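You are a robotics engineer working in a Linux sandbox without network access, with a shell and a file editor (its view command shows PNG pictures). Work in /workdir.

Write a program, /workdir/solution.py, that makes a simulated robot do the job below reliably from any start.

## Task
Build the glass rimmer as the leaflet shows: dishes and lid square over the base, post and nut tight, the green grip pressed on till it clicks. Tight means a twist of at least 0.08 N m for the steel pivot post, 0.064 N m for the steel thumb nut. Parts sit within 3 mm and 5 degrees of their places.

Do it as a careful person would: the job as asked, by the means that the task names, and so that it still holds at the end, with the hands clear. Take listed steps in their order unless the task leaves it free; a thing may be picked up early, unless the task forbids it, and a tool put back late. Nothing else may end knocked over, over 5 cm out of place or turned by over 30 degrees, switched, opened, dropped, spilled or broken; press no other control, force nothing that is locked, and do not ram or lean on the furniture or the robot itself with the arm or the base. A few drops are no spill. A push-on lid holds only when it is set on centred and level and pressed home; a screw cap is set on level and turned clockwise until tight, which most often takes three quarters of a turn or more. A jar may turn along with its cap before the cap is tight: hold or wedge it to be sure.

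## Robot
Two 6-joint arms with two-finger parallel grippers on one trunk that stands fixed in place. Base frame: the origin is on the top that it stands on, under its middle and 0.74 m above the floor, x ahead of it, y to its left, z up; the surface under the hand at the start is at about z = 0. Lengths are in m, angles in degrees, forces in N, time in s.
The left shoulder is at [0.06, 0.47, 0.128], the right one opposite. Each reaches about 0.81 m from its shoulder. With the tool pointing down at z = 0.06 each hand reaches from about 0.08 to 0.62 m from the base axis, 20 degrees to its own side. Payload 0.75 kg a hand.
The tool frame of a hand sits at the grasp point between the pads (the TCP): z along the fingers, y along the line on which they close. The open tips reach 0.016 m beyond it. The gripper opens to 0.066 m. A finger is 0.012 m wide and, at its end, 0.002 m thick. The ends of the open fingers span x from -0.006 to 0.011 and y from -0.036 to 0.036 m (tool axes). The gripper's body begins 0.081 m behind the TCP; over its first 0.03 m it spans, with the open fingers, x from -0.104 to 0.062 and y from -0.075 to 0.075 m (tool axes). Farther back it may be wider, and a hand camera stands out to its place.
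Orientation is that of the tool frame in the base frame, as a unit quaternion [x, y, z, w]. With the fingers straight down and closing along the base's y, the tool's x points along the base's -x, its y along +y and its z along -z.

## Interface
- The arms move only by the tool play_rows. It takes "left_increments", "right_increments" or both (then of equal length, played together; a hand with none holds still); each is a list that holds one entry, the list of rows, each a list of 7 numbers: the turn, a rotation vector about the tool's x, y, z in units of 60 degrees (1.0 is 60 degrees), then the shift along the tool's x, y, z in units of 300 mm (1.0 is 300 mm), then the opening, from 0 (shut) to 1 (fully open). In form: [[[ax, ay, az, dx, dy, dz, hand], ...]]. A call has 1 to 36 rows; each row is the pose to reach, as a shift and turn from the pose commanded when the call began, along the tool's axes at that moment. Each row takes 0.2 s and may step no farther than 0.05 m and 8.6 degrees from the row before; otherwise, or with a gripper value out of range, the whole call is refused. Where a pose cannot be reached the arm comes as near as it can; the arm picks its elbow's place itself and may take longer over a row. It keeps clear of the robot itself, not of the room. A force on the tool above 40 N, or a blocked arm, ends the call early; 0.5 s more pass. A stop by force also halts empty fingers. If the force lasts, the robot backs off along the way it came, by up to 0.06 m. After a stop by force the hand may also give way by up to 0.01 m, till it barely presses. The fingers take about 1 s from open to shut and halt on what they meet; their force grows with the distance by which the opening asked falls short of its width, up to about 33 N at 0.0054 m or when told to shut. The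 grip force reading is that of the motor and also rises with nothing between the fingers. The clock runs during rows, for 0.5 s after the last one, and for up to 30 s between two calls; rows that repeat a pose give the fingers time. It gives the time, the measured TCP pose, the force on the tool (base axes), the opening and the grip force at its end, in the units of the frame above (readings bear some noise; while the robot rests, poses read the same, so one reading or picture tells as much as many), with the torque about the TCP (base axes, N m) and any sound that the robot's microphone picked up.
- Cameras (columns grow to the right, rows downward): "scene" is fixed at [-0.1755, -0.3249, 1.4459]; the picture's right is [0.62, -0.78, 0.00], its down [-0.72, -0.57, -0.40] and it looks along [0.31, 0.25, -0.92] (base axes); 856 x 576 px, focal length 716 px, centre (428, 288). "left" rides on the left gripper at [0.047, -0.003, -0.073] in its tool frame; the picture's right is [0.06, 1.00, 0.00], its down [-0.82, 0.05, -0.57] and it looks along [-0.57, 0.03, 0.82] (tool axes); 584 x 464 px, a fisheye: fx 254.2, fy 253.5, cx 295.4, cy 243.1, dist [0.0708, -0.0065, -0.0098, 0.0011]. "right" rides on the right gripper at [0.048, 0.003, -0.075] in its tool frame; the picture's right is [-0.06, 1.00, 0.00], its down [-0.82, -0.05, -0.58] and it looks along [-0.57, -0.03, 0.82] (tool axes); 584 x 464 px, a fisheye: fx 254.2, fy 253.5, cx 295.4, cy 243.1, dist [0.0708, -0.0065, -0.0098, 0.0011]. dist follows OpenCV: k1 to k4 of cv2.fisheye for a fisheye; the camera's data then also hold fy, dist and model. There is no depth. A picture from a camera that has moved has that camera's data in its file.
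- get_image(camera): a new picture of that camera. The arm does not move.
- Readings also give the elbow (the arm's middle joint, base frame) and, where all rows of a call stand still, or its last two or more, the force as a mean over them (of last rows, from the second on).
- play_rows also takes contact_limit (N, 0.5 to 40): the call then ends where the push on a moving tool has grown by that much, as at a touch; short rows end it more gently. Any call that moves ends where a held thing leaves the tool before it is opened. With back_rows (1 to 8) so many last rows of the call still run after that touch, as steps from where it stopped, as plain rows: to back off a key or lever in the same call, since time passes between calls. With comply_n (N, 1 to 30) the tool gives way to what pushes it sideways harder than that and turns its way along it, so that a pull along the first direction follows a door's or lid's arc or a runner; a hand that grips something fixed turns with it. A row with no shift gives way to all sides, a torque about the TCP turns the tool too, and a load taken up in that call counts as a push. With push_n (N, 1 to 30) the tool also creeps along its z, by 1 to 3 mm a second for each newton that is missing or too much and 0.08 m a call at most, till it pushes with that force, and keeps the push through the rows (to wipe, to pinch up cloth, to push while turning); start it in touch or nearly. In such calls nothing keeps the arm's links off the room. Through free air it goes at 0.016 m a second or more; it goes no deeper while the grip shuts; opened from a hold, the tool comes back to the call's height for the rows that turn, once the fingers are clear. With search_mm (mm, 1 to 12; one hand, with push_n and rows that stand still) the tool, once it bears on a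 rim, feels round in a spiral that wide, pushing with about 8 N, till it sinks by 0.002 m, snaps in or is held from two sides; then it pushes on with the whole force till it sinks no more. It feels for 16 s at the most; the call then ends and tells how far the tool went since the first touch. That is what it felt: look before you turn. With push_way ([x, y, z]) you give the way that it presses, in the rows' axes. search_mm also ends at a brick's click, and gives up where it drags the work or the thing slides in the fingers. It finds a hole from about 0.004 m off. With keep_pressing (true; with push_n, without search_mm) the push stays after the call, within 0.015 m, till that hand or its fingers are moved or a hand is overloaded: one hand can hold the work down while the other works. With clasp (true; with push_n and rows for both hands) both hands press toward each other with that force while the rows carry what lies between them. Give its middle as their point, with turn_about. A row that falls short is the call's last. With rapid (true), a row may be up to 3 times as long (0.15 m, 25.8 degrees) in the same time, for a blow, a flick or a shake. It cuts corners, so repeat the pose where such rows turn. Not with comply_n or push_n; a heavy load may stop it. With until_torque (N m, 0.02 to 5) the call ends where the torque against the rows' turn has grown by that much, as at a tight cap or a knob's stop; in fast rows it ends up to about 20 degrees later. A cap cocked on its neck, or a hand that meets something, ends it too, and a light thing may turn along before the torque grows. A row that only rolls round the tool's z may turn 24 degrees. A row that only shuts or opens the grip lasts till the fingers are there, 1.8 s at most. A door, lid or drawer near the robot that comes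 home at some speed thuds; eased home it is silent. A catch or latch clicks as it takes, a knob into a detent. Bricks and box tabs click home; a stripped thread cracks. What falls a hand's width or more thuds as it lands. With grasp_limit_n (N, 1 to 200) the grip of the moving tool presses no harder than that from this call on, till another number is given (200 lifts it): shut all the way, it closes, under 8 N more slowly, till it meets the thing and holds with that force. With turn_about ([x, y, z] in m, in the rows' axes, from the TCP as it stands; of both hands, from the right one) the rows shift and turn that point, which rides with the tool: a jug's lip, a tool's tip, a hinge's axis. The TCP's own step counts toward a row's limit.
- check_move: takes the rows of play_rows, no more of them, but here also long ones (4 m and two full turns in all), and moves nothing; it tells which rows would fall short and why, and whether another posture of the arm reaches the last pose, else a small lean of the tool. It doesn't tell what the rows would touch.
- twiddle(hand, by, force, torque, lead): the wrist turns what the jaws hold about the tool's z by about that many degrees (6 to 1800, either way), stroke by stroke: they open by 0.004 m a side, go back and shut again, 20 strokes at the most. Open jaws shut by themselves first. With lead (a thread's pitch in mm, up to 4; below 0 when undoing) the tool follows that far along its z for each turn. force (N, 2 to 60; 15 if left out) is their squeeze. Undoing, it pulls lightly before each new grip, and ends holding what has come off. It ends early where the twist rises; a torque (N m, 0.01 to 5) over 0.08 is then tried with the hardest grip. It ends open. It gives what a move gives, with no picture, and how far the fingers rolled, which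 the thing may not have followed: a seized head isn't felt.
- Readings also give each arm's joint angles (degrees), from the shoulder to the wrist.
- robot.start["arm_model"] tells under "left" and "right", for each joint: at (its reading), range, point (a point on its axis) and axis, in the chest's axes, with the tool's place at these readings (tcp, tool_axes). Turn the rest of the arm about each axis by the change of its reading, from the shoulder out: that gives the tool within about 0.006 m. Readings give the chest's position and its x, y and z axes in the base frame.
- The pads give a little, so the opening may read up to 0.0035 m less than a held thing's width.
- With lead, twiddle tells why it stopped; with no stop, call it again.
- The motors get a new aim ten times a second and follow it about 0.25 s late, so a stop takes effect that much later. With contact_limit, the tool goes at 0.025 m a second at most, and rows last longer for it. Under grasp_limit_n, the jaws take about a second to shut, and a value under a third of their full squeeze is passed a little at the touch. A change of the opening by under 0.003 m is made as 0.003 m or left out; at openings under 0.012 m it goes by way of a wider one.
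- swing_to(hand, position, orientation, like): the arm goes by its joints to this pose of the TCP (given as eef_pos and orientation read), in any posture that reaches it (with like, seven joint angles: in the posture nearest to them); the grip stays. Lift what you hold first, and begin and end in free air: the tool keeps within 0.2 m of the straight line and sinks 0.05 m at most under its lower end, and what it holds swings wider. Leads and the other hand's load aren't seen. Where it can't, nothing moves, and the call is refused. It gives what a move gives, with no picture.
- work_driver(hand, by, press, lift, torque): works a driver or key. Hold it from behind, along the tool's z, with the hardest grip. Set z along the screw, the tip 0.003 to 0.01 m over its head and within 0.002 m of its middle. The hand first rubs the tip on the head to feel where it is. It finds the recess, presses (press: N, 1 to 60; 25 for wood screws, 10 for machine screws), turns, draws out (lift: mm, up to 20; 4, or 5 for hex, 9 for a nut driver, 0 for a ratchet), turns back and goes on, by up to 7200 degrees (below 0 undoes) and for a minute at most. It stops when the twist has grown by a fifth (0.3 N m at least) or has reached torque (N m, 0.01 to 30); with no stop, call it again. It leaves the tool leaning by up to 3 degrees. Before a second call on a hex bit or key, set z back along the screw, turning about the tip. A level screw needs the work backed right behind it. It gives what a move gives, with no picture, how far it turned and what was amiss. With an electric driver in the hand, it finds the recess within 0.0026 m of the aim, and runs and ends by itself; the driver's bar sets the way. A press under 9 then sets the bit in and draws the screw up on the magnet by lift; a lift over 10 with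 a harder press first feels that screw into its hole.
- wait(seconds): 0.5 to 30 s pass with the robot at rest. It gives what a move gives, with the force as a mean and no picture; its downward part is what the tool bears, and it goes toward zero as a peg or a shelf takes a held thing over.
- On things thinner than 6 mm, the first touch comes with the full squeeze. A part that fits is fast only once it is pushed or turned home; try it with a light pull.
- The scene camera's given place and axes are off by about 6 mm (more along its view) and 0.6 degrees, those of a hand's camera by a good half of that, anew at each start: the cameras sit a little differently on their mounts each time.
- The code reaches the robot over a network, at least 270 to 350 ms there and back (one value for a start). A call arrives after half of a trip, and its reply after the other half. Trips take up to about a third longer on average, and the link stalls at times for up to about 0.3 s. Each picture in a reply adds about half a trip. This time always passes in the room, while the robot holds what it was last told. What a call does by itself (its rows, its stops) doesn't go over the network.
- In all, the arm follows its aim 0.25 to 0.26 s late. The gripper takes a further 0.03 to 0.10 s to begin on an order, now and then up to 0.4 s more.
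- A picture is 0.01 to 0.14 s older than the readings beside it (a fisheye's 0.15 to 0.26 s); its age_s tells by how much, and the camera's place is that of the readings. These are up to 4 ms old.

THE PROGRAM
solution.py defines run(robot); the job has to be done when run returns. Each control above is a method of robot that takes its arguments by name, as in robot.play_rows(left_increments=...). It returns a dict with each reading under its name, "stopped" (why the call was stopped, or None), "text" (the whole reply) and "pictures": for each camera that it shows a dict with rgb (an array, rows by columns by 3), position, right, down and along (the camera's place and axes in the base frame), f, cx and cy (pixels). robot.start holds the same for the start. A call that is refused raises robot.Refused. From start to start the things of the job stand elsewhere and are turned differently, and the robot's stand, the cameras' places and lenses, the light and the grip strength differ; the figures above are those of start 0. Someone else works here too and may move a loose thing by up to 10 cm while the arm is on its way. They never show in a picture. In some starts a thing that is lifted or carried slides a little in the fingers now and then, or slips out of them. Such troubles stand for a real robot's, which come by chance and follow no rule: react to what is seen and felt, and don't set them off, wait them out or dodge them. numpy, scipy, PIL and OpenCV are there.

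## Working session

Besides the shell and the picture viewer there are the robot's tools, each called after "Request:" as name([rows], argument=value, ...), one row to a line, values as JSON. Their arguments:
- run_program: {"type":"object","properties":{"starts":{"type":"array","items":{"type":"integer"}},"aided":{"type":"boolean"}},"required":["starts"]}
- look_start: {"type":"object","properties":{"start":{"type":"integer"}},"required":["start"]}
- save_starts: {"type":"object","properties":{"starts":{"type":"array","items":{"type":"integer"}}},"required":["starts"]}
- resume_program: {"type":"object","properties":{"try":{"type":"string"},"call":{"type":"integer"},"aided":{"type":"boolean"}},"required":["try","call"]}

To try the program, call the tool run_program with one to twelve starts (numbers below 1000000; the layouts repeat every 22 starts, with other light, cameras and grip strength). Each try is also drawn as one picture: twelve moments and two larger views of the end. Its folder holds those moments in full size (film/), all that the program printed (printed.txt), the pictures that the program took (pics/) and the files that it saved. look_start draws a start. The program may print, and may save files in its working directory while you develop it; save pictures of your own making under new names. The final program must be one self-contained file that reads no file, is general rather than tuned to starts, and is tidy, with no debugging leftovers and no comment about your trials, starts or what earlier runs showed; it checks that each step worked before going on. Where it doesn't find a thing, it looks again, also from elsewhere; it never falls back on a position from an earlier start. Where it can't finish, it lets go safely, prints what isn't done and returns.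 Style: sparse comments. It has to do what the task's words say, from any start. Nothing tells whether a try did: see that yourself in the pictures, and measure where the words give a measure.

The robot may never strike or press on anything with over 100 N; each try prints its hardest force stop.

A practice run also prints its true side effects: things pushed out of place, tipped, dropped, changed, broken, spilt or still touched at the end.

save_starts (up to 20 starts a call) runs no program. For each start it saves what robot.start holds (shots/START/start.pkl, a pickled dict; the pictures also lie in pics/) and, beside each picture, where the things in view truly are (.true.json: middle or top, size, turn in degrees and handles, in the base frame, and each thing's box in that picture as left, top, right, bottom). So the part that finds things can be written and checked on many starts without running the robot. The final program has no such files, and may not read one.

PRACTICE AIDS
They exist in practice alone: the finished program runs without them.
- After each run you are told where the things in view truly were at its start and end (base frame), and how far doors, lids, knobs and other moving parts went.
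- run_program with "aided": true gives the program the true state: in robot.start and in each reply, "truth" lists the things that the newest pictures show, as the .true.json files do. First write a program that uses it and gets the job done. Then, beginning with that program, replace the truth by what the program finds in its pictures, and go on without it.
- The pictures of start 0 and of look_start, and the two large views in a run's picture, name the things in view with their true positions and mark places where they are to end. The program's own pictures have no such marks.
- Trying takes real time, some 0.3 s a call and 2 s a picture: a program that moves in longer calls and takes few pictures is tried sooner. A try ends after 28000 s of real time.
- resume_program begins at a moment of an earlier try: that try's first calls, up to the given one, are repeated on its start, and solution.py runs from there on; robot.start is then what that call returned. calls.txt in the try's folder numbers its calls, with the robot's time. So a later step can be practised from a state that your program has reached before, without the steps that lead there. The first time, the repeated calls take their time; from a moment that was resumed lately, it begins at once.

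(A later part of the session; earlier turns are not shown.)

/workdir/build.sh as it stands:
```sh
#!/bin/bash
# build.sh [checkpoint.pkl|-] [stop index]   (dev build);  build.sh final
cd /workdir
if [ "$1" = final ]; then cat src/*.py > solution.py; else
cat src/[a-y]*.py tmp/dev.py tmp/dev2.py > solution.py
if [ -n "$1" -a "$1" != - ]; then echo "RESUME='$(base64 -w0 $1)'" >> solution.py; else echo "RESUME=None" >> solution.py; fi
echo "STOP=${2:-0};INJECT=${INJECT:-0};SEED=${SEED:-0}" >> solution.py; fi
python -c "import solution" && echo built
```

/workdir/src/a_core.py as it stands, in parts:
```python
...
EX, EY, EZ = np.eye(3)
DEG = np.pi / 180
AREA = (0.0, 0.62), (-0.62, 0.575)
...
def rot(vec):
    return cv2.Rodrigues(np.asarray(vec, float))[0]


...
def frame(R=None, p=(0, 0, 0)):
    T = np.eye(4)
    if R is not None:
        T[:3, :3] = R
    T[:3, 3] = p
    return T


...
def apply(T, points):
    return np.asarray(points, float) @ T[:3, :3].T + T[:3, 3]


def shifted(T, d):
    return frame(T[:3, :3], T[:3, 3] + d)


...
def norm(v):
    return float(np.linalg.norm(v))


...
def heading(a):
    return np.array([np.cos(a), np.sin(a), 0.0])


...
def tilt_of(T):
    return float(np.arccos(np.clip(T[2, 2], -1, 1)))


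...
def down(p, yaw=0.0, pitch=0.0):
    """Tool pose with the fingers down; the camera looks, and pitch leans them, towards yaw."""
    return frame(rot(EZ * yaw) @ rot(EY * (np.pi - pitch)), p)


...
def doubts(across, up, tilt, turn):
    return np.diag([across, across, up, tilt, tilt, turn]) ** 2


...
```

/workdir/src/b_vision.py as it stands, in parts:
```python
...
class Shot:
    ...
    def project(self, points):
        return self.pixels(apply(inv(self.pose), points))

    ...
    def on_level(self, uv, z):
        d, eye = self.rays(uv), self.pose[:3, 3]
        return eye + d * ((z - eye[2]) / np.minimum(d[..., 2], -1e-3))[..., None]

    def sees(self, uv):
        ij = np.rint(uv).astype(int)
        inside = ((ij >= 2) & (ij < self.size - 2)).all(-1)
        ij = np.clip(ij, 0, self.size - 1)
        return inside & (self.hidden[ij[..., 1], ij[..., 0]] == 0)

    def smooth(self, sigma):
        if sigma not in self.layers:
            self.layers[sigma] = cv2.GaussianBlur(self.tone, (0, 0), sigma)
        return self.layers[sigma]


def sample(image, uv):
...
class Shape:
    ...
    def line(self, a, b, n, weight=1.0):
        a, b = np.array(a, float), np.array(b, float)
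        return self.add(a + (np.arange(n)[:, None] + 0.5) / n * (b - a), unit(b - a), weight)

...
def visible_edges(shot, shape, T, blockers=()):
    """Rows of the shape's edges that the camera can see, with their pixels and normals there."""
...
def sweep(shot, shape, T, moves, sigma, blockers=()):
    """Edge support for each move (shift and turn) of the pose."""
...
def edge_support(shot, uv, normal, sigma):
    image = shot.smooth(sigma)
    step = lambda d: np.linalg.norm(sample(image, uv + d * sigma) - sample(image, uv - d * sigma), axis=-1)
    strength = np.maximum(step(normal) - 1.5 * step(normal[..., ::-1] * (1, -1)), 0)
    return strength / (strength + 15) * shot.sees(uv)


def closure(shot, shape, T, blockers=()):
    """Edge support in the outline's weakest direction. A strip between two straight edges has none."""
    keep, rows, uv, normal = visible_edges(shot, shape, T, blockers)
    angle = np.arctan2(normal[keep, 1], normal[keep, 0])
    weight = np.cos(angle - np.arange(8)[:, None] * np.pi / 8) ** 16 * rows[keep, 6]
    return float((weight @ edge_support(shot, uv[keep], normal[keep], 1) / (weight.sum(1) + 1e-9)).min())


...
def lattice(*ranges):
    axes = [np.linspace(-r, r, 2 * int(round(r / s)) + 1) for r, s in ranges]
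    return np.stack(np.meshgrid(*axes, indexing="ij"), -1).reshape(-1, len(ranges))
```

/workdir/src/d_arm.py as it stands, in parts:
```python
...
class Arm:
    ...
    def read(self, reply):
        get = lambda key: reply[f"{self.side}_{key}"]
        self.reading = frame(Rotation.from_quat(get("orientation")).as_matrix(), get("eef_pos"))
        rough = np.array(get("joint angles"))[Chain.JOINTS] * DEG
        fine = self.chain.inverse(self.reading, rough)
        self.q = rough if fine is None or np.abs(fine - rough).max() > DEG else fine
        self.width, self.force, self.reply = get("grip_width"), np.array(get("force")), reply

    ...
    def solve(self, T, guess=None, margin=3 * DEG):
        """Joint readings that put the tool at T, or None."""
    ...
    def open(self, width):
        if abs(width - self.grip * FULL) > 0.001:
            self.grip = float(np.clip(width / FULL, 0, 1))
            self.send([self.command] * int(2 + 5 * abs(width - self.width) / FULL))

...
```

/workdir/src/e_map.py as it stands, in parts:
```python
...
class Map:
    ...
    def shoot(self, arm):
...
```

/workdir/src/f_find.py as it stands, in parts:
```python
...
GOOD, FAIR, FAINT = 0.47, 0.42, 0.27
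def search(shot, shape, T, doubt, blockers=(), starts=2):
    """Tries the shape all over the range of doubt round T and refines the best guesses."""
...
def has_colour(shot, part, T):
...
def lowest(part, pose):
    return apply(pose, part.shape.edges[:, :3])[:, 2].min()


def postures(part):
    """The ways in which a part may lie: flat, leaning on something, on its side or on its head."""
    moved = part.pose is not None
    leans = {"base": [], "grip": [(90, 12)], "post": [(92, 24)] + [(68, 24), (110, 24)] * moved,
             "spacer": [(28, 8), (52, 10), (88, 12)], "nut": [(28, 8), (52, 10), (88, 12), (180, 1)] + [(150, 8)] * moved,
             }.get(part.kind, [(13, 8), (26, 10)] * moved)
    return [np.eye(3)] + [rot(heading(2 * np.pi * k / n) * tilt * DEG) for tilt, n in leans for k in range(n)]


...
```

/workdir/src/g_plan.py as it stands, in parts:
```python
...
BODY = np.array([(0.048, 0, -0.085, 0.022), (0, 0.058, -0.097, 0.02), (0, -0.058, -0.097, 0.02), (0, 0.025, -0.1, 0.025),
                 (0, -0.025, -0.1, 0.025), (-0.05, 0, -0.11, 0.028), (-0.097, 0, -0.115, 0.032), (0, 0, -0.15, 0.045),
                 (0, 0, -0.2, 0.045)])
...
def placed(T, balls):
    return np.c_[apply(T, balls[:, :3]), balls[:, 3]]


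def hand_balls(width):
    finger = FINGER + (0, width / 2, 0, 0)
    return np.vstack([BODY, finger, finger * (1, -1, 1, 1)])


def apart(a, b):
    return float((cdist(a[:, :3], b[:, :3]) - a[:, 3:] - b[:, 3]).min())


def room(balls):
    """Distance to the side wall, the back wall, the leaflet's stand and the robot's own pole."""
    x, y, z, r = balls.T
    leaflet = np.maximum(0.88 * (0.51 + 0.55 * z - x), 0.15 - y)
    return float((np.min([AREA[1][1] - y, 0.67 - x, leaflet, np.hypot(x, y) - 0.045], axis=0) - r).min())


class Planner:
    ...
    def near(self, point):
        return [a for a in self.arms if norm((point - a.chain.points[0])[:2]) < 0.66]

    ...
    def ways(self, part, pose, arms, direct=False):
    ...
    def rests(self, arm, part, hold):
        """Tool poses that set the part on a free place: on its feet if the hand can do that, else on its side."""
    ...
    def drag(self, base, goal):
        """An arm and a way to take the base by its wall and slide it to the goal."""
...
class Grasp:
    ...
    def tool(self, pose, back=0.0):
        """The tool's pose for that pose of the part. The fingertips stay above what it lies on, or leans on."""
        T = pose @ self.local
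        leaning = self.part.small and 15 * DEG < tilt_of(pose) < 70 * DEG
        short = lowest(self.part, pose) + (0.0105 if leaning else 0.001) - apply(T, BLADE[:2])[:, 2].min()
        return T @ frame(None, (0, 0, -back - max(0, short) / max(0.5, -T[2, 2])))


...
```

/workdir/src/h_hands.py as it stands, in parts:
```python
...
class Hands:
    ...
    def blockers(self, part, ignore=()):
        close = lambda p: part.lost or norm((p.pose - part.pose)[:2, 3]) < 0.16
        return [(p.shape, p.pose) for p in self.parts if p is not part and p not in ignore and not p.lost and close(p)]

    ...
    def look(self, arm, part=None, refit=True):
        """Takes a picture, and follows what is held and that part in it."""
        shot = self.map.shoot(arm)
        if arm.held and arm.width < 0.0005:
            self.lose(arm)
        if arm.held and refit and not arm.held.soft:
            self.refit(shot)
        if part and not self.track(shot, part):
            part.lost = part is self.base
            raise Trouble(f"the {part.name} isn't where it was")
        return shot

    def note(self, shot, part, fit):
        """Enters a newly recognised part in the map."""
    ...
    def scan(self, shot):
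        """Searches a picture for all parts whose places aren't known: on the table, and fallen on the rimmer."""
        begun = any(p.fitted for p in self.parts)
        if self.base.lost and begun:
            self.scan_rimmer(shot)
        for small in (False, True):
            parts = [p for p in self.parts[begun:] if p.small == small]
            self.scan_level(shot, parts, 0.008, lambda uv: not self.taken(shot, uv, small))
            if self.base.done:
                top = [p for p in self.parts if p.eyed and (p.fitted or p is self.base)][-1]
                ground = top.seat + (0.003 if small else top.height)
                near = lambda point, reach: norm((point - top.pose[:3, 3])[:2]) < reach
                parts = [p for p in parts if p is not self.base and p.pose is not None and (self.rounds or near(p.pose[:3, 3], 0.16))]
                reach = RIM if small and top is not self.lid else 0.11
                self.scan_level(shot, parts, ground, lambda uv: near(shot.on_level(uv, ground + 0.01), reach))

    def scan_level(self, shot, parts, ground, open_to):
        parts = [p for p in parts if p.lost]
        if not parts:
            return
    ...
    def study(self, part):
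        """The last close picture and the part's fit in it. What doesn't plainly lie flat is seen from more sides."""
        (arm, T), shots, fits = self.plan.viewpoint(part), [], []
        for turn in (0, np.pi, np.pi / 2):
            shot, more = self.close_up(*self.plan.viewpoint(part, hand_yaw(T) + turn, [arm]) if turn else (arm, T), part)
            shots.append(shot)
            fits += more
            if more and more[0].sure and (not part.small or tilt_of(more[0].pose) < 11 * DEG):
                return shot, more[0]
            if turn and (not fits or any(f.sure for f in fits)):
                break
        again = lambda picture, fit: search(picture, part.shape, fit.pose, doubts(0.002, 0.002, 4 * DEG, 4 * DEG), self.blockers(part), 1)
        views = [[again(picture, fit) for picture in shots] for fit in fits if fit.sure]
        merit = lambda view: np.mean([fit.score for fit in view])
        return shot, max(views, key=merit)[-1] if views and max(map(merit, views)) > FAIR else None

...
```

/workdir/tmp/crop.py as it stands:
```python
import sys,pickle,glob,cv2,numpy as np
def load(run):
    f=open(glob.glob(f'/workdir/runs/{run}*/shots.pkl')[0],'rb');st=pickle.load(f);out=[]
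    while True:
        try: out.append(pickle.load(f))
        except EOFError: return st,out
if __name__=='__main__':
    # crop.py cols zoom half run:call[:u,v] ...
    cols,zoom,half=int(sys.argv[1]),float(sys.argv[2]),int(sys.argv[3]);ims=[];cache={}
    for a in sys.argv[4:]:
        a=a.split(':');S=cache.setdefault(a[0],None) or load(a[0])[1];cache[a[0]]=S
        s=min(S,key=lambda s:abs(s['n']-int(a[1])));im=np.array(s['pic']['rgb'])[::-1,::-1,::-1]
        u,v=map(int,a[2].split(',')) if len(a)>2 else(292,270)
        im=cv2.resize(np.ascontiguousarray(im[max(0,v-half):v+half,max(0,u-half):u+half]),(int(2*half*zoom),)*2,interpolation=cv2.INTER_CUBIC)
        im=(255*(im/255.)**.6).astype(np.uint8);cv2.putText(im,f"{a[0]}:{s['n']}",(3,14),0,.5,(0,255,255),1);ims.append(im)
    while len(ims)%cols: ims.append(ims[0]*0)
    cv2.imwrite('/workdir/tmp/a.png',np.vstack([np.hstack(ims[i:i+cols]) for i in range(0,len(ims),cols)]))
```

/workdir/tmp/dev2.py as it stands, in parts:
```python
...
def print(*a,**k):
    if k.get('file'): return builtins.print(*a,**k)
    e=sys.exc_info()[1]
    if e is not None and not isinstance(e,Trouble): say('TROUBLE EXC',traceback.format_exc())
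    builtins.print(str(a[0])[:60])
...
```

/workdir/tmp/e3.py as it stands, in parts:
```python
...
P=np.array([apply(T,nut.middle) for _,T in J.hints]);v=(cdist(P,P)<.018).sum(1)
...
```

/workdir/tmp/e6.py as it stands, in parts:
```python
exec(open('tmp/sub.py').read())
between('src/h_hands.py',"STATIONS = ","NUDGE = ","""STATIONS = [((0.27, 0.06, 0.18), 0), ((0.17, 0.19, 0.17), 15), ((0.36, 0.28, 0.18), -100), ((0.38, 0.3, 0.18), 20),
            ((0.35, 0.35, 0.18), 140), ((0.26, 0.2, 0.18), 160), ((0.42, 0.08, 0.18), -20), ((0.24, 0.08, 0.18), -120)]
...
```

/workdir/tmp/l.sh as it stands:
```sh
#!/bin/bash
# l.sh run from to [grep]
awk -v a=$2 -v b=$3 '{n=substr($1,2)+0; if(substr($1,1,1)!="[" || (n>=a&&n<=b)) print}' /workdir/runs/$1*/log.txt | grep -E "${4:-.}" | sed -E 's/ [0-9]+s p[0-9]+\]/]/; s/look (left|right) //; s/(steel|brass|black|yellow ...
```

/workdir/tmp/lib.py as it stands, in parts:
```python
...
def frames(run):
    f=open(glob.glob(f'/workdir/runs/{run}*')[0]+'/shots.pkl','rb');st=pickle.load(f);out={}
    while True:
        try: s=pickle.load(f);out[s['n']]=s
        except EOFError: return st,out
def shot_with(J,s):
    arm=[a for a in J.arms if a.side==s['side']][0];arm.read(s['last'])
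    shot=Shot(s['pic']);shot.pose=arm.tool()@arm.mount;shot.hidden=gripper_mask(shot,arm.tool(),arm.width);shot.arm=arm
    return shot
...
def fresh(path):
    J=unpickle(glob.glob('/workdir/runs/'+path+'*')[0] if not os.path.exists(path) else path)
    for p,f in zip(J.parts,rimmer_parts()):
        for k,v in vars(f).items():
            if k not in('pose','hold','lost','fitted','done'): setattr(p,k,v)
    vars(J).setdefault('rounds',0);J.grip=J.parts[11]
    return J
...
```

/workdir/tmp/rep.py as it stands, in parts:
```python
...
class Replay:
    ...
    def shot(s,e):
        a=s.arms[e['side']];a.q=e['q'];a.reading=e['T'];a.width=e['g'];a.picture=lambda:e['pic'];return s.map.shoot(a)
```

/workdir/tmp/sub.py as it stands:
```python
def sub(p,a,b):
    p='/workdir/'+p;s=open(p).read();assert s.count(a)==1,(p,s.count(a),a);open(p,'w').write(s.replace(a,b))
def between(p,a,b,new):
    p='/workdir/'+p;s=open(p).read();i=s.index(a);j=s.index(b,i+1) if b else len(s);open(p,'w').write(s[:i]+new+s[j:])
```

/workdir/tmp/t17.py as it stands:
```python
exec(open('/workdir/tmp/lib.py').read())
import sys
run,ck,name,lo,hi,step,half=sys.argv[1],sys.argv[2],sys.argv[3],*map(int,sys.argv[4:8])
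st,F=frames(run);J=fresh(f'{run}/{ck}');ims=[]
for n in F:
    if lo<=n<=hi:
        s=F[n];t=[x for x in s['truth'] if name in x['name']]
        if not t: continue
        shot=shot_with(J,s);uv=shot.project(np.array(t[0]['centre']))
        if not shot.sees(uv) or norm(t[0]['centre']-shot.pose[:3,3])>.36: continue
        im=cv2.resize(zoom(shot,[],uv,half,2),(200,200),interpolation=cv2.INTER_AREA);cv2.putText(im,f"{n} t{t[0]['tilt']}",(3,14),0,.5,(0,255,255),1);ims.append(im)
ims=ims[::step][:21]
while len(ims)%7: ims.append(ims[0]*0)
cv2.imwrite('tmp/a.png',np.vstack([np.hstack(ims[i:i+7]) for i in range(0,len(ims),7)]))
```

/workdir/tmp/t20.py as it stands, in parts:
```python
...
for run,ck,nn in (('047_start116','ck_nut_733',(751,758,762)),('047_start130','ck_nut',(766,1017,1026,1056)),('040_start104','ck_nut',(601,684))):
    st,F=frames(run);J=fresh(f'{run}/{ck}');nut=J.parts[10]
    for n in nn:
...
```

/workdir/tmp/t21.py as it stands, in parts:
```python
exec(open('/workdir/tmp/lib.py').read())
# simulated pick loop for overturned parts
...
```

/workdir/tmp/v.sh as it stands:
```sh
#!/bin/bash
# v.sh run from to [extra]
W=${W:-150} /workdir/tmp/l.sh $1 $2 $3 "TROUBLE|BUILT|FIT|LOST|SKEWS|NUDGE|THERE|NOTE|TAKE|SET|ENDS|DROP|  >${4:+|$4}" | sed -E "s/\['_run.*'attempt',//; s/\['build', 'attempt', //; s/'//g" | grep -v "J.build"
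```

```bash
cd /workdir && kill -- -$(cat /tmp/bash_jobs.1000/d42a5679d41d/pid); python - <<'E'
exec(open('tmp/sub.py').read())
between('src/g_plan.py','    def clearance(self','    def near(self','''    def hand_clearance(self, T, obstacles, width, load=None):
        hand = placed(T, hand_balls(width))
        balls = hand if load is None else np.vstack([hand, placed(T, load)])
        return min((hand[:len(BODY), 2] - BODY[:, 3]).min() - 0.012, room(balls), apart(balls, obstacles))

    def clearance(self, arm, q, *setting):
        reach = heading(q[0] * arm.chain.axes[0][2]) * np.sin(q[1]) + EZ * np.cos(q[1])
        elbow = np.r_[arm.chain.points[1] + 0.3 * reach, 0.05][None]
        return min(room(elbow), self.hand_clearance(arm.tool(q), *setting))

    def strain(self, arm, T, *setting):
        """How awkward a pose is. Infinite if it is out of reach or touches something."""
        q = arm.solve(T) if self.hand_clearance(T, *setting) > 0 else None
        free = -1 if q is None else self.clearance(arm, q, *setting)
        if free < 0 or q[2] < 22 * DEG or abs(q[5]) > 163 * DEG:
            return np.inf
        beyond = lambda value, limit, scale: max(0, (value - limit * DEG) / (scale * DEG)) ** 2
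        joints = beyond(abs(q[5]), 130, 30) + beyond(q[2], 125, 20) + beyond(-q[2], -45, 20) + beyond(-q[4], -35, 15)
        lean = np.pi - tilt_of(T)
        return 3 * max(0, 1 - free / 0.02) ** 2 + (lean / (30 * DEG)) ** 2 + joints + 3 * norm(T[:3, 3] - arm.chain.points[0])

''')
between('src/g_plan.py','    def rests(self','    def drag(self, base, goal):','''    def rests(self, arm, part, hold):
        """Tool poses that set the part on a free place: on its feet if the hand can do that, else on its side."""
        obstacles, load, options = self.obstacles(arm, [part], 0.012), placed(hold, part.balls), []
        turns = [0] + [10, -10, 20, -20] * (part.small and part.kind != "post") + [90, -90, 80, -80, 100, -100, 180] * part.small
        leans = [0] if abs(hold[1, 2]) > 0.7 else np.arctan2(-hold[0, 2], -hold[2, 2]) + np.array(turns) * DEG
        for lean, yaw in product([a for a in leans if np.cos(a) > 0.2], np.arange(12) * 30 * DEG):
            T = down((0, 0, 0), yaw, lean)
            pose = T @ hold
            awry = 30 * min(1, tilt_of(pose) ** 2) + 25 * max(0, tilt_of(pose) - np.pi / 2)
            if any(cost < awry for cost, _ in options):
                break
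            T = shifted(T, EZ * (0.0005 - lowest(part, pose)) - pose[:3, 3] * (1, 1, 0))
            places = [shifted(T, (x, y * arm.sign, 0)) for x, y in product((0.44, 0.4, 0.48, 0.3, 0.2), (0.04, 0, 0.07, -0.05))]
            for U in [U for U in places if self.hand_clearance(U, obstacles, 0.045, load) > 0][::3 if part.small else 1]:
                on_board = np.abs(placed(U, load)[:, 1]).max() > 0.125
                cost = awry + 50 * on_board + 2 * ((U @ hold)[0, 3] < 0.35) + self.strain(arm, U, obstacles, 0.045, load)
                if cost < np.inf and arm.solve(shifted(U, EZ * 0.08)) is not None:
                    options.append((cost, U))
        afterwards = lambda U: min([o[0] for o in self.ways(part, U @ hold, [arm], part.eyed)] + [60])
        options = sorted(options, key=lambda option: option[0])[:None if part.eyed else 4]
        return [(cost + (afterwards(U) if part.eyed or tilt_of(U @ hold) > 1 else 0), U) for cost, U in options]

''')
E
grep -n "clearance(" src/*.py; (timeout 500 python tmp/t21.py 0 > tmp/o0.txt 2>&1 &  timeout 500 python tmp/t21.py 1 > tmp/o1.txt 2>&1; wait; cat tmp/o0.txt tmp/o1.txt)
```

```text
src/g_plan.py:45:    def hand_clearance(self, T, obstacles, width, load=None):
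src/g_plan.py:50:    def clearance(self, arm, q, *setting):
src/g_plan.py:53:        return min(room(elbow), self.hand_clearance(arm.tool(q), *setting))
src/g_plan.py:57:        q = arm.solve(T) if self.hand_clearance(T, *setting) > 0 else None
src/g_plan.py:58:        free = -1 if q is None else self.clearance(arm, q, *setting)
src/g_plan.py:88:            return min(self.clearance(arm, q, obstacles, arm.width, load) for leg in legs for q in leg)
src/g_plan.py:178:            for U in [U for U in places if self.hand_clearance(U, obstacles, 0.045, load) > 0][::3 if part.small else 1]:
src/g_plan.py:196:                free = min(self.clearance(arm, q, obstacles, 0.01, placed(hold, base.balls)) for q in path[::2])
nut 180 [ 239. -413.] r lean 40 -> lean 50 tilt 90 gap 0.5 at [400. -70.]| r lean 10 -> lean 0 tilt 80 gap 0.5 at [440. -40.]| r lean 50 -> lean 30 tilt 10 gap 0.5 at [400. -70.]| r lean 0 DIRECT 80s
grip 180 [418. 371.] l lean 50 -> lean 40 tilt 90 gap 0.5 at [400.  70.]| l lean 0 -> lean 0 tilt 90 gap 0.5 at [440.  40.]| l lean 50 -> lean 30 tilt 10 gap 0.5 at [400.  70.]| l lean 0 DIRECT 76s
nut 90 [391.  39.] l lean 0 -> lean 0 tilt 90 gap 0.5 at [440.  40.]| l lean 50 -> lean 30 tilt 10 gap 0.5 at [400.  70.]| l lean 0 DIRECT 35s
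spacer 90 [ 419. -448.] r lean 50 -> lean 30 tilt 10 gap 0.5 at [400. -70.]| r lean 0 DIRECT 24s
post 92.7 [161. 207.] l lean 33 -> lean 60 tilt 0 gap 0.5 at [400.  70.]| l lean 0 DIRECT 17s
post 92.7 [435.  37.] l lean 7 -> lean 10 tilt 90 gap 0.5 at [480.  70.]| l lean 40 -> lean 50 tilt 0 gap 0.5 at [400.  70.]| l lean 0 DIRECT 24s
post 78 [371. 132.] l lean 18 -> lean 60 tilt 0 gap 0.5 at [400.  70.]| l lean 0 DIRECT 8s
nut 160 [277. 447.] l lean 30 -> lean 40 tilt 90 gap 0.5 at [400.  70.]| l lean 10 -> lean 0 tilt 80 gap 0.5 at [440.  40.]| l lean 50 -> lean 30 tilt 10 gap 0.5 at [400.  70.]| l lean 0 DIRECT 80s
nut 180 [ 464. -320.] r lean 50 -> lean 40 tilt 90 gap 0.5 at [400. -70.]| r lean 10 -> lean 0 tilt 80 gap 0.5 at [440. -40.]| r lean 50 -> lean 30 tilt 10 gap 0.5 at [400. -70.]| r lean 0 DIRECT 80s
grip 180 [399.  34.] l lean 50 -> lean 40 tilt 90 gap 0.5 at [400.  70.]| l lean 0 -> lean 0 tilt 90 gap 0.5 at [440.  40.]| l lean 50 -> lean 30 tilt 10 gap 0.5 at [400.  70.]| l lean 0 DIRECT 98s
nut 90 [ 410. -177.] r lean 20 -> lean 50 tilt 20 gap 0.5 at [400. -70.]| r lean 0 DIRECT 12s
spacer 90 [194. -87.] l lean 0 -> lean 0 tilt 90 gap 0.5 at [440.  40.]| l lean 50 -> lean 30 tilt 10 gap 0.5 at [400.  70.]| l lean 0 DIRECT 37s
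post 92.7 [389.  37.] r lean 43 -> lean 50 tilt 0 gap 0.5 at [400. -70.]| r lean 0 DIRECT 18s
post 92.7 [188. 111.] l lean 13 -> lean 0 tilt 80 gap 0.5 at [440.  40.]| l lean 30 -> lean 60 tilt 0 gap 0.5 at [400.  70.]| l lean 0 DIRECT 28s
post 78 [352. 376.] l lean 48 -> lean 30 tilt 0 gap 0.5 at [400.  70.]| l lean 0 DIRECT 16s
nut 160 [362. 317.] l lean 30 -> lean 40 tilt 90 gap 0.5 at [400.  70.]| l lean 10 -> lean 0 tilt 80 gap 0.5 at [440.  40.]| l lean 50 -> lean 30 tilt 10 gap 0.5 at [400.  70.]| l lean 0 DIRECT 84s
```

```bash
cd /workdir && sed -i 's/\[:None if part.eyed else 4\]/[:None if part.eyed else 8]/' src/g_plan.py && tmp/v.sh 047_start110 170 760 | grep -i "post" | cut -c1-150 | head -50; python tmp/t17.py 047_start110 ck_post_176 post 176 730 4 70
```

```text
[176] FIT post cpu 56
[215] TROUBLE the post is nowhere to be seen  fit, inspect, find]
[218] NOTE post 0.51 [129 -325 20.] err [-183.4 -71.8 -25.7] 106/78
[244] FIT post cpu 168
[274] NOTE post 0.53 [526 158 11.] err [239.1 480.4 -3.9] 73/78
[306] NOTE post 0.55 [527 159 11.] err [238.7 481.4 -4.5] 73/78
[358] TROUBLE the post is nowhere to be seen  fit, inspect, find]
[359] FIT post cpu 309
[385] NOTE post 0.54 [305 -233 22.] err [5 1.9 -5 ] 86/78
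[426] TROUBLE the post is nowhere to be seen  fit, inspect, find]
[427] FIT post cpu 380
[451] NOTE post 0.50 [314 -224 19.] err [3.1 27.8 3.6] 73/78
[458] NOTE post 0.55 [302 -235 16.] err [0 3.7 -2.7] 77/78
[461] TAKE right post STAGE yaw 46 lean 17 [43 -7 141 -1 30 -10.]
[475] SET DOWN post
[502] NOTE post 0.49 [309 6 -6.] err [-176.5 50.3 -2 ] 75/94
[571] TROUBLE the post is nowhere to be seen fit, fit_post, pick, inspect, find]
[599] FIT post cpu 534
[636] NOTE post 0.52 [410 -72 43.] err [-25.1 24.8 13 ] 112/94
[662] NOTE post 0.55 [410 -71 48.] err [-25.4 24.6 15.6] 115/94
[709] TROUBLE the post is nowhere to be seen  fit, inspect, find]
[710] FIT post cpu 624
[720] NOTE post 0.52 [404 1 14.] err [-2.7 2.3 0.7] 94/94
[728] NOTE post 0.48 [406 5 15.] err [-1.3 5.8 1.3] 94/94
[731] TAKE right post STAGE yaw 121 lean 34 [38 48 62 34 71 -100.]
[748] SET DOWN post
```

View /workdir/tmp/a.png

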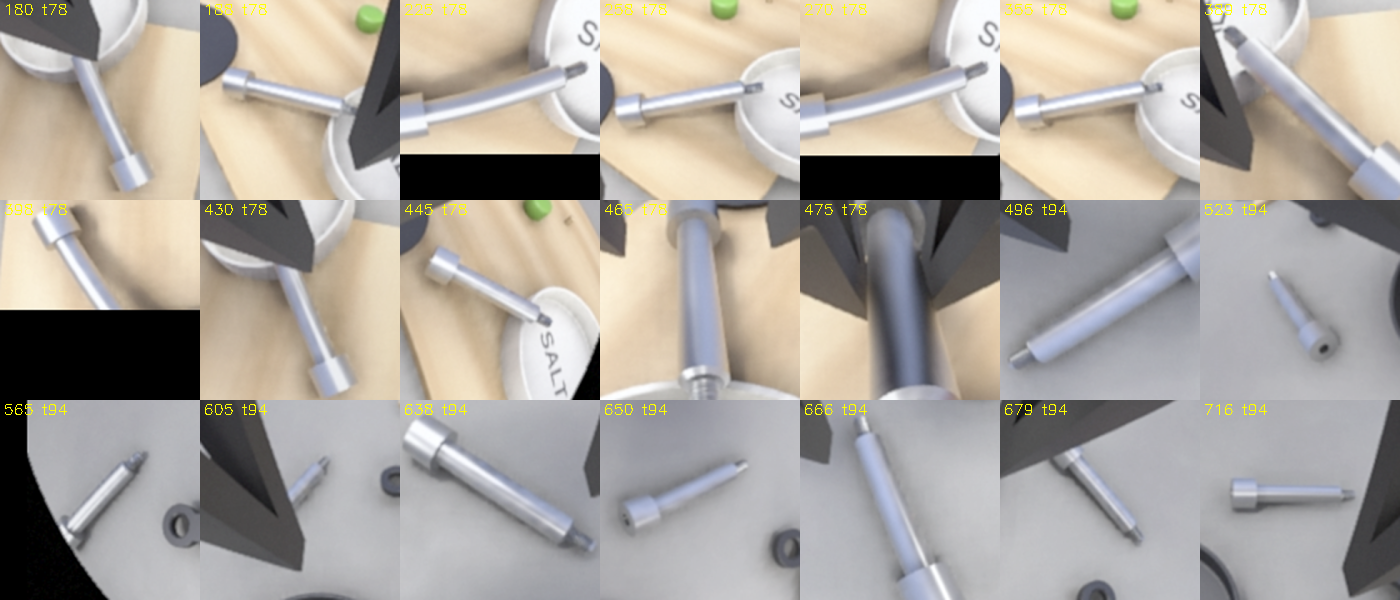

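```bash
cd /workdir && python - <<'E'
exec(open('tmp/sub.py').read())
between('src/f_find.py','def round_spots(','def lowest(','''def plan_view(shot, z, step, reach):
    """The picture's edges as seen from straight above level z: their pixels, doubled directions and visibility."""
    eye = shot.pose[:3, 3]
    reach += 1.3 * (eye[2] - z)
    x, y = (np.arange(min(high - 0.05, max(low, c - reach)), max(low + 0.05, min(high, c + reach)), step) for c, (low, high) in zip(eye, AREA))
    uv = shot.project(np.stack(np.broadcast_arrays(x[:, None], y[None], z), -1))
    flat, seen = sample(shot.smooth(0.6), uv), cv2.erode(shot.sees(uv).astype(np.float32), np.ones((3, 3)))
    slope = cv2.Sobel(flat, -1, 0, 1, scale=0.25) + 1j * cv2.Sobel(flat, -1, 1, 0, scale=0.25)
    field = (slope ** 2).sum(2)
    return uv, field * seen / (np.abs(field) + 80), seen


def offsets(reach, step):
    along = np.arange(-int(reach / step), int(reach / step) + 1) * step
    return along[:, None] + 1j * along


def gather(image, kernel):
    return cv2.filter2D(image.astype(np.float32), -1, kernel.astype(np.float32), borderType=0)


def round_spots(shot, z, radii, step, blur):
    """Pixels at the middles of round outlines of these radii at level z."""
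    uv, field, seen = plan_view(shot, z, step, radii[-1])
    offset, best = offsets(radii[-1] + 2 * blur, step), np.zeros(seen.shape, np.float32)
    for radius in radii:
        ring = np.exp(-0.5 * ((np.abs(offset) - radius) / blur) ** 2)
        ring /= ring.sum()
        twice = ring * np.exp(2j * np.angle(offset))
        along = gather(field.real, twice.real) + gather(field.imag, twice.imag)
        best = np.maximum(best, along / np.maximum(gather(seen, ring), 0.75))
    peaks = (best > 0.1) & (best == ndimage.maximum_filter(best, int(1.2 * radii[0] / step)))
    return list(uv[peaks][np.argsort(-best[peaks])][:14])


def rod_spots(shot, z):
    """Pixels and headings of pairs of straight edges at level z that are as long and as far apart as the post's."""
    uv, field, _ = plan_view(shot, z, 0.0015, 0)
    yaws, strength = np.arange(36) * 5 * DEG, []
    for yaw in yaws:
        offset, along = offsets(0.09, 0.0015) * np.exp(-1j * yaw), -(field * np.exp(-2j * yaw)).real
        lines = [np.exp(-0.5 * ((offset.imag - side) / 0.002) ** 2) * (np.abs(np.abs(offset.real) - middle) < half)
                 for side in (-0.0075, 0.0075) for middle, half in ((0, 0.036), (0.075, 0.015))]
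        left, beyond_left, right, beyond_right = (gather(along, line / line.sum()) for line in lines)
        strength.append(np.minimum(left - np.maximum(beyond_left, 0), right - np.maximum(beyond_right, 0)))
    best, yaw = np.max(strength, 0), yaws[np.argmax(strength, 0)]
    peaks = (best > 0.1) & (best == ndimage.maximum_filter(best, 21))
    order = np.argsort(-best[peaks])[:4]
    return list(zip(uv[peaks][order], yaw[peaks][order]))


''')
E
cat > tmp/t22.py <<'E'
exec(open('/workdir/tmp/lib.py').read())
def lying(shot,part,uv,yaw,ground,blockers=()):
    fits=[]
    for way in (heading(yaw),-heading(yaw)):
        poses=[]
        for tilt in (94,80,106):
            R=rot(np.cross(EZ,way)*tilt*DEG);T=frame(R,-R[:,2]*.055)
            T=shifted(T,shot.on_level(uv,ground-lowest(part,T)))
            moves=np.pad(lattice((.021,.002),(.003,.0015))@[R[:,2],np.cross(EZ,way)],((0,0),(0,3)))
            s=sweep(shot,part.shape,T,moves,1.5,blockers);poses.append((s.max(),shifted(T,moves[s.argmax(),:3])))
        fits+=[search(shot,part.shape,T,doubts(.004,.005,5*DEG,4*DEG),blockers,1) for _,T in poses]
    return max(fits,key=lambda f:f.worth)
def groups(shot,part,T):
    keep,rows,uv,n=visible_edges(shot,part.shape,T);rows=rows[keep];s=edge_support(shot,uv[keep],n[keep],1)
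    rod=rows[:,5]==1;z=rows[:,2]
    return np.array([s[m].mean() if m.sum()>2 else -1 for m in (rod&(z<.02),rod&(z>.02)&(z<.092),rod&(z>.092),~rod&(z<.01),~rod&(z>.01)&(z<.05),~rod&(z>.05)&(z<.1),~rod&(z>.1))])
run,ck,lo,hi=sys.argv[1],sys.argv[2],int(sys.argv[3]),int(sys.argv[4])
st,F=frames(run);J=fresh(f'{run}/{ck}');P=J.parts[1];out=[]
for n in F:
    if not lo<=n<=hi: continue
    s=F[n];shot=shot_with(J,s);t=[x for x in s['truth'] if 'post' in x['name']]
    if shot.arm.width<.03: continue
    c=np.array(t[0]['centre']) if t else None;t0=time.time()
    vis=bool(t) and t[0]['tilt']>60 and bool(shot.sees(shot.project(c))) and norm((c-shot.pose[:3,3])[:2])<.3
    R=[]
    for k,(uv,yaw) in enumerate(rod_spots(shot,.014)):
        f=lying(shot,P,uv,yaw,.004);e=norm(apply(f.pose,EZ*.0535)-c) if t else 9
        R.append((n,k,e,f.score,f.seen,closure(shot,P.shape,f.pose),has_colour(shot,P,f.pose),tilt_of(f.pose)/DEG,t[0]['tilt'] if t else -1,*groups(shot,P,f.pose),lowest(P,f.pose)))
    out.append((n,vis,R))
    if vis: print(n,f'{norm((c-shot.pose[:3,3])[:2]):.2f}',[(r[1],round(r[2]*1e3),round(r[3],2),round(r[7])) for r in R if r[2]<.04],f'{time.time()-t0:.1f}s',flush=True)
pickle.dump(out,open(f'tmp/rod_{run}_{lo}.pkl','wb'))
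E
(timeout 550 python tmp/t22.py 047_start110 ck_post_176 176 460 > tmp/o0.txt 2>&1 &  timeout 550 python tmp/t22.py 047_start110 ck_post_599 490 731 > tmp/o1.txt 2>&1; wait; cat tmp/o0.txt tmp/o1.txt)
```

```text
180 0.10 [(0, 28, np.float64(0.34), 82)] 2.1s
182 0.11 [(0, 5, np.float64(0.48), 80)] 2.3s
184 0.07 [(0, 23, np.float64(0.33), 95)] 2.4s
186 0.13 [(0, 18, np.float64(0.44), 92)] 2.0s
188 0.17 [(0, 9, np.float64(0.47), 82)] 1.8s
192 0.23 [(0, 9, np.float64(0.52), 80)] 1.9s
220 0.18 [(0, 7, np.float64(0.53), 80)] 2.0s
223 0.09 [(0, 5, np.float64(0.52), 79)] 1.9s
225 0.09 [(0, 5, np.float64(0.5), 80), (1, 14, np.float64(0.4), 92)] 2.3s
227 0.13 [(0, 22, np.float64(0.41), 90)] 2.2s
230 0.07 [(0, 20, np.float64(0.37), 90)] 2.0s
249 0.17 [(1, 39, np.float64(0.32), 100)] 3.0s
258 0.18 [(0, 7, np.float64(0.54), 79)] 1.7s
262 0.08 [(0, 15, np.float64(0.39), 88)] 2.1s
265 0.13 [(0, 22, np.float64(0.38), 107)] 2.0s
268 0.09 [(0, 5, np.float64(0.51), 79)] 2.2s
270 0.09 [(0, 16, np.float64(0.4), 88)] 2.4s
348 0.08 [(0, 14, np.float64(0.35), 86)] 1.9s
350 0.09 [(0, 5, np.float64(0.51), 80)] 2.5s
352 0.09 [(0, 4, np.float64(0.5), 80), (1, 12, np.float64(0.42), 86)] 3.0s
355 0.17 [(0, 7, np.float64(0.53), 80)] 2.1s
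358 0.13 [(0, 22, np.float64(0.46), 89)] 2.2s
385 0.20 [(0, 25, np.float64(0.5), 102)] 2.3s
387 0.02 [(0, 5, np.float64(0.52), 79)] 2.1s
389 0.09 [(0, 9, np.float64(0.43), 87)] 2.3s
391 0.06 [(0, 5, np.float64(0.49), 79), (1, 36, np.float64(0.2), 113)] 2.2s
394 0.09 [(0, 33, np.float64(0.33), 96)] 2.5s
396 0.13 [] 2.2s
398 0.07 [(0, 15, np.float64(0.34), 80)] 2.2s
400 0.11 [(0, 10, np.float64(0.43), 89)] 2.1s
404 0.17 [] 2.3s
406 0.20 [(0, 25, np.float64(0.49), 102)] 1.9s
430 0.10 [(0, 17, np.float64(0.33), 105)] 2.5s
433 0.11 [(0, 26, np.float64(0.43), 95)] 2.3s
437 0.13 [(0, 21, np.float64(0.46), 90)] 2.4s
440 0.17 [(0, 8, np.float64(0.52), 80)] 1.9s
445 0.22 [(0, 8, np.float64(0.55), 79)] 2.2s
454 0.05 [(0, 5, np.float64(0.42), 82)] 2.0s
458 0.10 [(0, 21, np.float64(0.38), 94), (2, 33, np.float64(0.34), 109)] 2.1s
492 0.05 [(0, 5, np.float64(0.43), 93)] 2.6s
496 0.03 [(0, 5, np.float64(0.48), 93)] 2.4s
502 0.16 [] 2.2s
506 0.21 [] 2.7s
520 0.21 [(0, 20, np.float64(0.39), 103)] 2.0s
523 0.24 [(0, 6, np.float64(0.4), 94)] 2.8s
526 0.19 [(0, 33, np.float64(0.38), 98)] 2.9s
529 0.16 [] 1.9s
532 0.08 [(0, 13, np.float64(0.4), 105)] 2.5s
559 0.29 [(2, 20, np.float64(0.5), 84)] 2.5s
565 0.25 [(0, 14, np.float64(0.48), 91)] 2.3s
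578 0.29 [(0, 9, np.float64(0.47), 92)] 1.8s
588 0.22 [(0, 11, np.float64(0.35), 111)] 1.7s
602 0.22 [(1, 12, np.float64(0.39), 108)] 1.7s
612 0.21 [(0, 8, np.float64(0.55), 94)] 2.4s
615 0.13 [(0, 3, np.float64(0.39), 93)] 2.1s
618 0.06 [(1, 6, np.float64(0.42), 96)] 2.2s
636 0.29 [(0, 14, np.float64(0.45), 93)] 2.0s
638 0.08 [(0, 5, np.float64(0.47), 95)] 2.4s
640 0.06 [(0, 4, np.float64(0.46), 93)] 2.5s
644 0.06 [(1, 5, np.float64(0.44), 95)] 2.0s
646 0.21 [] 1.9s
650 0.13 [(0, 4, np.float64(0.38), 93)] 2.1s
654 0.21 [(0, 10, np.float64(0.53), 95)] 2.1s
657 0.22 [(0, 17, np.float64(0.35), 97)] 2.1s
662 0.29 [(0, 11, np.float64(0.49), 92)] 1.8s
664 0.08 [(0, 4, np.float64(0.45), 96)] 2.8s
666 0.06 [(0, 4, np.float64(0.47), 93)] 2.5s
670 0.06 [(1, 5, np.float64(0.39), 94)] 2.0s
672 0.20 [] 1.8s
675 0.13 [(0, 5, np.float64(0.32), 94)] 2.3s
679 0.22 [(0, 6, np.float64(0.51), 93)] 2.2s
682 0.22 [(0, 13, np.float64(0.38), 106)] 1.7s
687 0.29 [(0, 8, np.float64(0.47), 94)] 2.1s
713 0.08 [(0, 4, np.float64(0.45), 95)] 2.2s
716 0.21 [(0, 27, np.float64(0.34), 90)] 2.4s
720 0.17 [(2, 7, np.float64(0.48), 95)] 2.1s
725 0.09 [(0, 21, np.float64(0.31), 87)] 2.2s
728 0.03 [(0, 5, np.float64(0.47), 94)] 2.1s
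731 0.28 [] 2.0s
```

```bash
cd /workdir && cat > tmp/t23.py <<'E'
import pickle,glob,numpy as np
np.set_printoptions(precision=2,suppress=True,linewidth=200)
R=np.array([r for f in glob.glob('tmp/rod_*.pkl') for n,v,rs in pickle.load(open(f,'rb')) for r in rs],float)
ok=(R[:,2]<.012)&(abs(R[:,7]-R[:,8])<5);bad=R[:,2]>.04
print('n k err score seen closure colour tilt true | footrod shaft threadrod bottom foottop shoulder tip low')
print(ok.sum(),bad.sum());print(np.percentile(R[ok],[5,25,50,75],axis=0))
B=R[bad&(R[:,3]>.4)&(R[:,4]>.55)&(R[:,6]>0)];print(len(B));print(B[np.argsort(-B[:,3])][:25])
M=R[~ok&~bad&(R[:,3]>.42)];print(M)
E
python tmp/t23.py
```

```text
n k err score seen closure colour tilt true | footrod shaft threadrod bottom foottop shoulder tip low
38 648
[[191.4    0.     0.     0.39   0.81   0.1    1.    79.23  78.    -0.01   0.34   0.14  -1.     0.15   0.15  -0.05  -0.  ]
 [352.75   0.     0.     0.45   1.     0.14   1.    79.86  78.     0.27   0.39   0.26   0.25   0.18   0.19   0.19   0.  ]
 [550.5    0.     0.01   0.48   1.     0.16   1.    92.55  94.     0.35   0.46   0.37   0.31   0.21   0.25   0.28   0.  ]
 [660.     0.     0.01   0.52   1.     0.19   1.    94.22  94.     0.44   0.52   0.64   0.36   0.26   0.31   0.37   0.01]]
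31
[[378.     0.     0.09   0.46   0.62   0.21   1.   104.94  78.     0.09   0.29  -1.     0.01   0.53  -1.    -1.     0.01]
 [592.     3.     0.43   0.45   1.     0.07   1.    90.46  94.     0.04   0.22   0.15   0.13   0.75   0.05   0.4    0.01]
 [705.     0.     0.37   0.44   1.     0.17   1.    76.36  94.     0.16   0.45   0.44   0.36   0.2    0.22   0.28   0.01]
 [213.     0.     0.66   0.44   1.     0.22   1.    73.53  78.     0.08   0.45   0.38   0.35   0.19   0.25   0.23   0.01]
 [215.     3.     0.67   0.44   0.75   0.01   1.    77.86  78.    -1.     0.5    0.35  -1.     0.24   0.13   0.17  -0.  ]
 [633.     0.     0.37   0.43   1.     0.2    1.    75.69  94.     0.14   0.44   0.46   0.38   0.2    0.23   0.26   0.01]
 [253.     3.     0.18   0.43   0.69   0.08   1.    82.16  78.     0.01   0.15  -1.     0.01   0.72   0.04  -1.     0.  ]
 [592.     0.     0.37   0.43   1.     0.21   1.    75.25  94.     0.17   0.45   0.44   0.34   0.17   0.26   0.29   0.01]
 [211.     2.     0.65   0.43   1.     0.18   1.    79.18  78.     0.18   0.45   0.55   0.36   0.19   0.23   0.34   0.01]
 [363.     0.     0.65   0.42   1.     0.12   1.    73.84  78.     0.12   0.41   0.37   0.32   0.16   0.26   0.16   0.01]
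 [358.     2.     0.18   0.42   1.     0.17   1.    77.61  78.     0.     0.34   0.61   0.06   0.69   0.09   0.15  -0.  ]
 [437.     1.     0.17   0.42   1.     0.14   1.    78.58  78.     0.     0.36   0.64   0.05   0.61   0.1    0.23   0.  ]
 [556.     2.     0.37   0.42   1.     0.2    1.    76.26  94.     0.19   0.45   0.57   0.35   0.17   0.2    0.4    0.01]
 [556.     0.     0.42   0.41   0.61   0.04   1.   102.7   94.     0.03   0.34  -1.     0.35   0.37  -1.    -1.     0.02]
 [705.     3.     0.44   0.41   1.     0.16   1.    99.13  94.     0.12   0.35   0.29   0.47   0.4    0.08   0.43   0.  ]
 [202.     2.     0.72   0.41   1.     0.1    1.    84.56  78.     0.45   0.44   0.38   0.09   0.28   0.26   0.19   0.  ]
 [319.     0.     0.65   0.41   1.     0.11   1.    77.7   78.     0.31   0.45   0.52   0.17   0.16   0.27   0.22   0.01]
 [230.     2.     0.31   0.41   0.64   0.05   1.    98.32  78.    -1.     0.7    0.49  -1.     0.33   0.24   0.21   0.  ]
 [633.     3.     0.43   0.41   1.     0.08   1.    91.38  94.     0.03   0.32   0.     0.11   0.64   0.06   0.41   0.01]
 [574.     0.     0.26   0.41   0.66   0.12   1.    95.2   94.     0.77   0.48   0.46  -1.     0.27   0.16   0.59   0.03]
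 [208.     3.     0.24   0.41   1.     0.1    1.    94.4   78.     0.     0.1    0.15   0.01   0.73   0.05   0.3   -0.01]
 [274.     3.     0.08   0.41   0.67   0.1    1.   105.64  78.     0.01   0.27  -1.     0.02   0.57   0.09  -1.     0.01]
 [660.     0.     0.22   0.41   0.72   0.01   1.   100.36  94.    -1.     0.63   0.47  -1.     0.23   0.17   0.15  -0.  ]
 [664.     2.     0.21   0.41   1.     0.12   1.   107.11  94.     0.36   0.74   0.51   0.44   0.38   0.21   0.18  -0.  ]
 [319.     1.     0.66   0.4    1.     0.11   1.    76.34  78.     0.33   0.45   0.51   0.18   0.17   0.27   0.24   0.  ]]
[[186.     0.     0.02   0.44   0.87   0.11   1.    92.11  78.     0.55   0.44   0.4    0.21   0.21   0.09  -1.     0.  ]
 [358.     0.     0.02   0.46   0.85   0.11   1.    89.11  78.     0.42   0.5   -1.     0.31   0.21   0.08  -1.    -0.  ]
 [385.     0.     0.03   0.5    0.64   0.19   0.   101.92  78.    -1.     0.41   0.    -1.    -1.     0.58   0.32   0.01]
 [389.     0.     0.01   0.43   1.     0.15   1.    87.46  78.     0.57   0.41   0.31   0.14   0.39   0.13   0.22   0.01]
 [400.     0.     0.01   0.43   1.     0.04   1.    88.56  78.     0.57   0.45   0.52   0.21   0.2    0.07   0.17   0.01]
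 [406.     0.     0.02   0.49   0.64   0.18   0.   102.01  78.    -1.     0.4    0.01  -1.    -1.     0.54   0.39   0.01]
 [433.     0.     0.03   0.43   0.99   0.1    1.    94.78  78.     0.53   0.43   0.5    0.29   0.24   0.04   0.26  -0.  ]
 [437.     0.     0.02   0.46   0.75   0.13   1.    90.08  78.     0.42   0.49  -1.     0.22   0.23   0.19  -1.    -0.  ]
 [559.     2.     0.02   0.5    0.86   0.04   1.    84.07  94.     0.1    0.6    0.31   0.06   0.23   0.27   0.09   0.  ]
 [565.     0.     0.01   0.48   0.6    0.14   0.    90.53  94.    -1.     0.7    0.3   -1.    -1.     0.28   0.12   0.01]
 [576.     0.     0.03   0.52   0.64   0.16   1.    95.27  94.     0.41   0.56  -1.     0.09   0.25  -1.    -1.     0.02]
 [585.     3.     0.02   0.47   0.49   0.18   0.   103.89  94.    -1.     0.6    0.63  -1.    -1.     0.37   0.19   0.01]
 [630.     0.     0.02   0.46   0.6    0.04   0.    93.83  94.    -1.     0.5    0.63  -1.    -1.     0.15   0.     0.01]
 [636.     0.     0.01   0.45   1.     0.12   1.    92.53  94.     0.16   0.56   0.48   0.21   0.26   0.25   0.31   0.01]
 [685.     1.     0.02   0.47   0.48   0.15   0.   105.62  94.    -1.     0.59   0.62  -1.    -1.     0.39   0.17   0.01]
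 [695.     0.     0.02   0.52   0.72   0.15   1.    97.41  94.     0.42   0.54  -1.     0.13   0.27   0.18  -1.     0.01]]
```

```bash
cd /workdir && python - <<'E'
exec(open('tmp/sub.py').read())
sub('src/f_find.py','''"post": [(92, 24)] + [(68, 24), (110, 24)] * moved,
             "spacer": [(28, 8), (52, 10), (88, 12)], "nut":''','''"post": [], "spacer": [(28, 8), (52, 10), (88, 12)],
             "nut":''')
sub('src/f_find.py','''+ [(150, 8)] * moved,
             }.get(''','''+ [(150, 8)] * moved}.get(''')
open('src/f_find.py','a').write('''

def fallen(shot, post, blockers):
    """Fits of the post lying on its side, or with one end on something, the best first."""
    fits = []
    for (uv, yaw), end, tilt in product(rod_spots(shot, 0.014), (90, -90), (94, 80, 106)):
        across = heading(yaw + end * DEG)
        R = rot(across * tilt * DEG)
        T = frame(R, -R[:, 2] * 0.055)
        T = shifted(T, shot.on_level(uv, 0.004 - lowest(post, T)))
        moves = lattice((0.021, 0.002), (0.003, 0.0015)) @ [R[:, 2], across]
        T = shifted(T, moves[sweep(shot, post.shape, T, np.pad(moves, ((0, 0), (0, 3))), 1.5, blockers).argmax()])
        fit = search(shot, post.shape, T, doubts(0.004, 0.005, 5 * DEG, 4 * DEG), blockers, 1)
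        fit.sure = fit.score > FAIR - 0.03 and fit.seen > 0.85 and closure(shot, post.shape, fit.pose, blockers) > 0.1
        if fit.sure and has_colour(shot, post, fit.pose) and room(placed(fit.pose, post.balls)) > -0.005:
            fits.append(fit)
    return sorted(fits, key=lambda f: -f.worth)[:3]
''')
sub('src/h_hands.py','''                self.scan_level(shot, parts, ground, lambda uv: near(shot.on_level(uv, ground + 0.01), reach))
''','''                self.scan_level(shot, parts, ground, lambda uv: near(shot.on_level(uv, ground + 0.01), reach))
        if self.post.lost and (self.rounds or self.post.pose is not None):
            for fit in [f for f in fallen(shot, self.post, ()) if f.score > FAIR + 0.02][:1]:
                self.note(shot, self.post, fit)
''')
sub('src/h_hands.py','''        shot = self.map.shoot(arm)
        uv, ground =''','''        shot = self.map.shoot(arm)
        if part is self.post and tilt_of(part.pose) > 1:
            return shot, [fit for fit in fallen(shot, part, self.blockers(part)) if norm((fit.pose - part.pose)[:2, 3]) < 0.12]
        uv, ground =''')
sub('src/h_hands.py','if views and max(map(merit, views)) > FAIR else None','if views and max(map(merit, views)) > FAIR - 0.02 else None')
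E
grep -n "leans = {" -A3 src/f_find.py; INJECT=0 ./build.sh runs/047_start110/ck_post_176.pkl 2
```

```text
125:    leans = {"base": [], "grip": [(90, 12)], "post": [], "spacer": [(28, 8), (52, 10), (88, 12)],
126-             "nut": [(28, 8), (52, 10), (88, 12), (180, 1)] + [(150, 8)] * moved}.get(part.kind, [(13, 8), (26, 10)] * moved)
127-    return [np.eye(3)] + [rot(heading(2 * np.pi * k / n) * tilt * DEG) for tilt, n in leans for k in range(n)]
128-
built
```

Request:
resume_program(try="047_start110", call=176, aided=true)

```text
start 110: the program ran to its end; ended at 870 s after 197 calls; force stops 0; side effects: none; picture: runs/048_start110/film.png
truly, at the start (base frame, m): black rimmer base middle [0.263, 0.028, 0.013], turned 144.0 degrees; yellow sponge ring middle [0.453, -0.416, 0.018], turned -59.0 degrees; white salt dish middle [0.182, -0.336, 0.019], turned 179.0 degrees; brass spacer middle [0.48, 0.288, 0.015], turned -90.0 degrees; pink sugar dish middle [0.411, 0.427, 0.02], turned -87.0 degrees; brass spacer middle [0.293, 0.231, 0.015], turned -86.0 degrees; red spice dish middle [0.256, 0.418, 0.02], turned -87.0 degrees; brass spacer middle [0.183, 0.227, 0.012], turned -14.0 degrees; black rimmer lid middle [0.378, -0.191, 0.022], turned 72.0 degrees; steel pivot post middle [0.319, -0.45, 0.062], turned -175.0 degrees; steel thumb nut middle [0.237, 0.216, 0.018], turned 139.0 degrees; green lid grip middle [0.339, -0.399, 0.019], turned -161.0 degrees; left rimmer board middle [0.337, 0.366, 0.005], turned -87.0 degrees; rimmer leaflet middle [0.616, 0.383, 0.133], turned -90.0 degrees; right rimmer board middle [0.351, -0.352, 0.011], turned -85.0 degrees
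truly, at the end (base frame, m): black rimmer base middle [0.267, -0.001, 0.013], turned -175.0 degrees; yellow sponge ring middle [0.452, -0.416, 0.018], turned -60.0 degrees; white salt dish middle [0.179, -0.337, 0.02], turned 178.0 degrees; brass spacer middle [0.48, 0.288, 0.015], turned -90.0 degrees; pink sugar dish middle [0.411, 0.427, 0.02], turned -87.0 degrees; brass spacer middle [0.293, 0.231, 0.015], turned -86.0 degrees; red spice dish middle [0.256, 0.418, 0.02], turned -87.0 degrees; brass spacer middle [0.183, 0.227, 0.012], turned -14.0 degrees; black rimmer lid middle [0.377, -0.191, 0.022], turned 72.0 degrees; steel pivot post middle [0.204, -0.006, 0.061], turned 154.0 degrees; steel thumb nut middle [0.237, 0.216, 0.018], turned 139.0 degrees; green lid grip middle [0.337, -0.398, 0.019], turned -161.0 degrees; right rimmer board middle [0.349, -0.352, 0.011], turned -85.0 degrees; left rimmer board middle [0.337, 0.366, 0.005], turned -87.0 degrees
```

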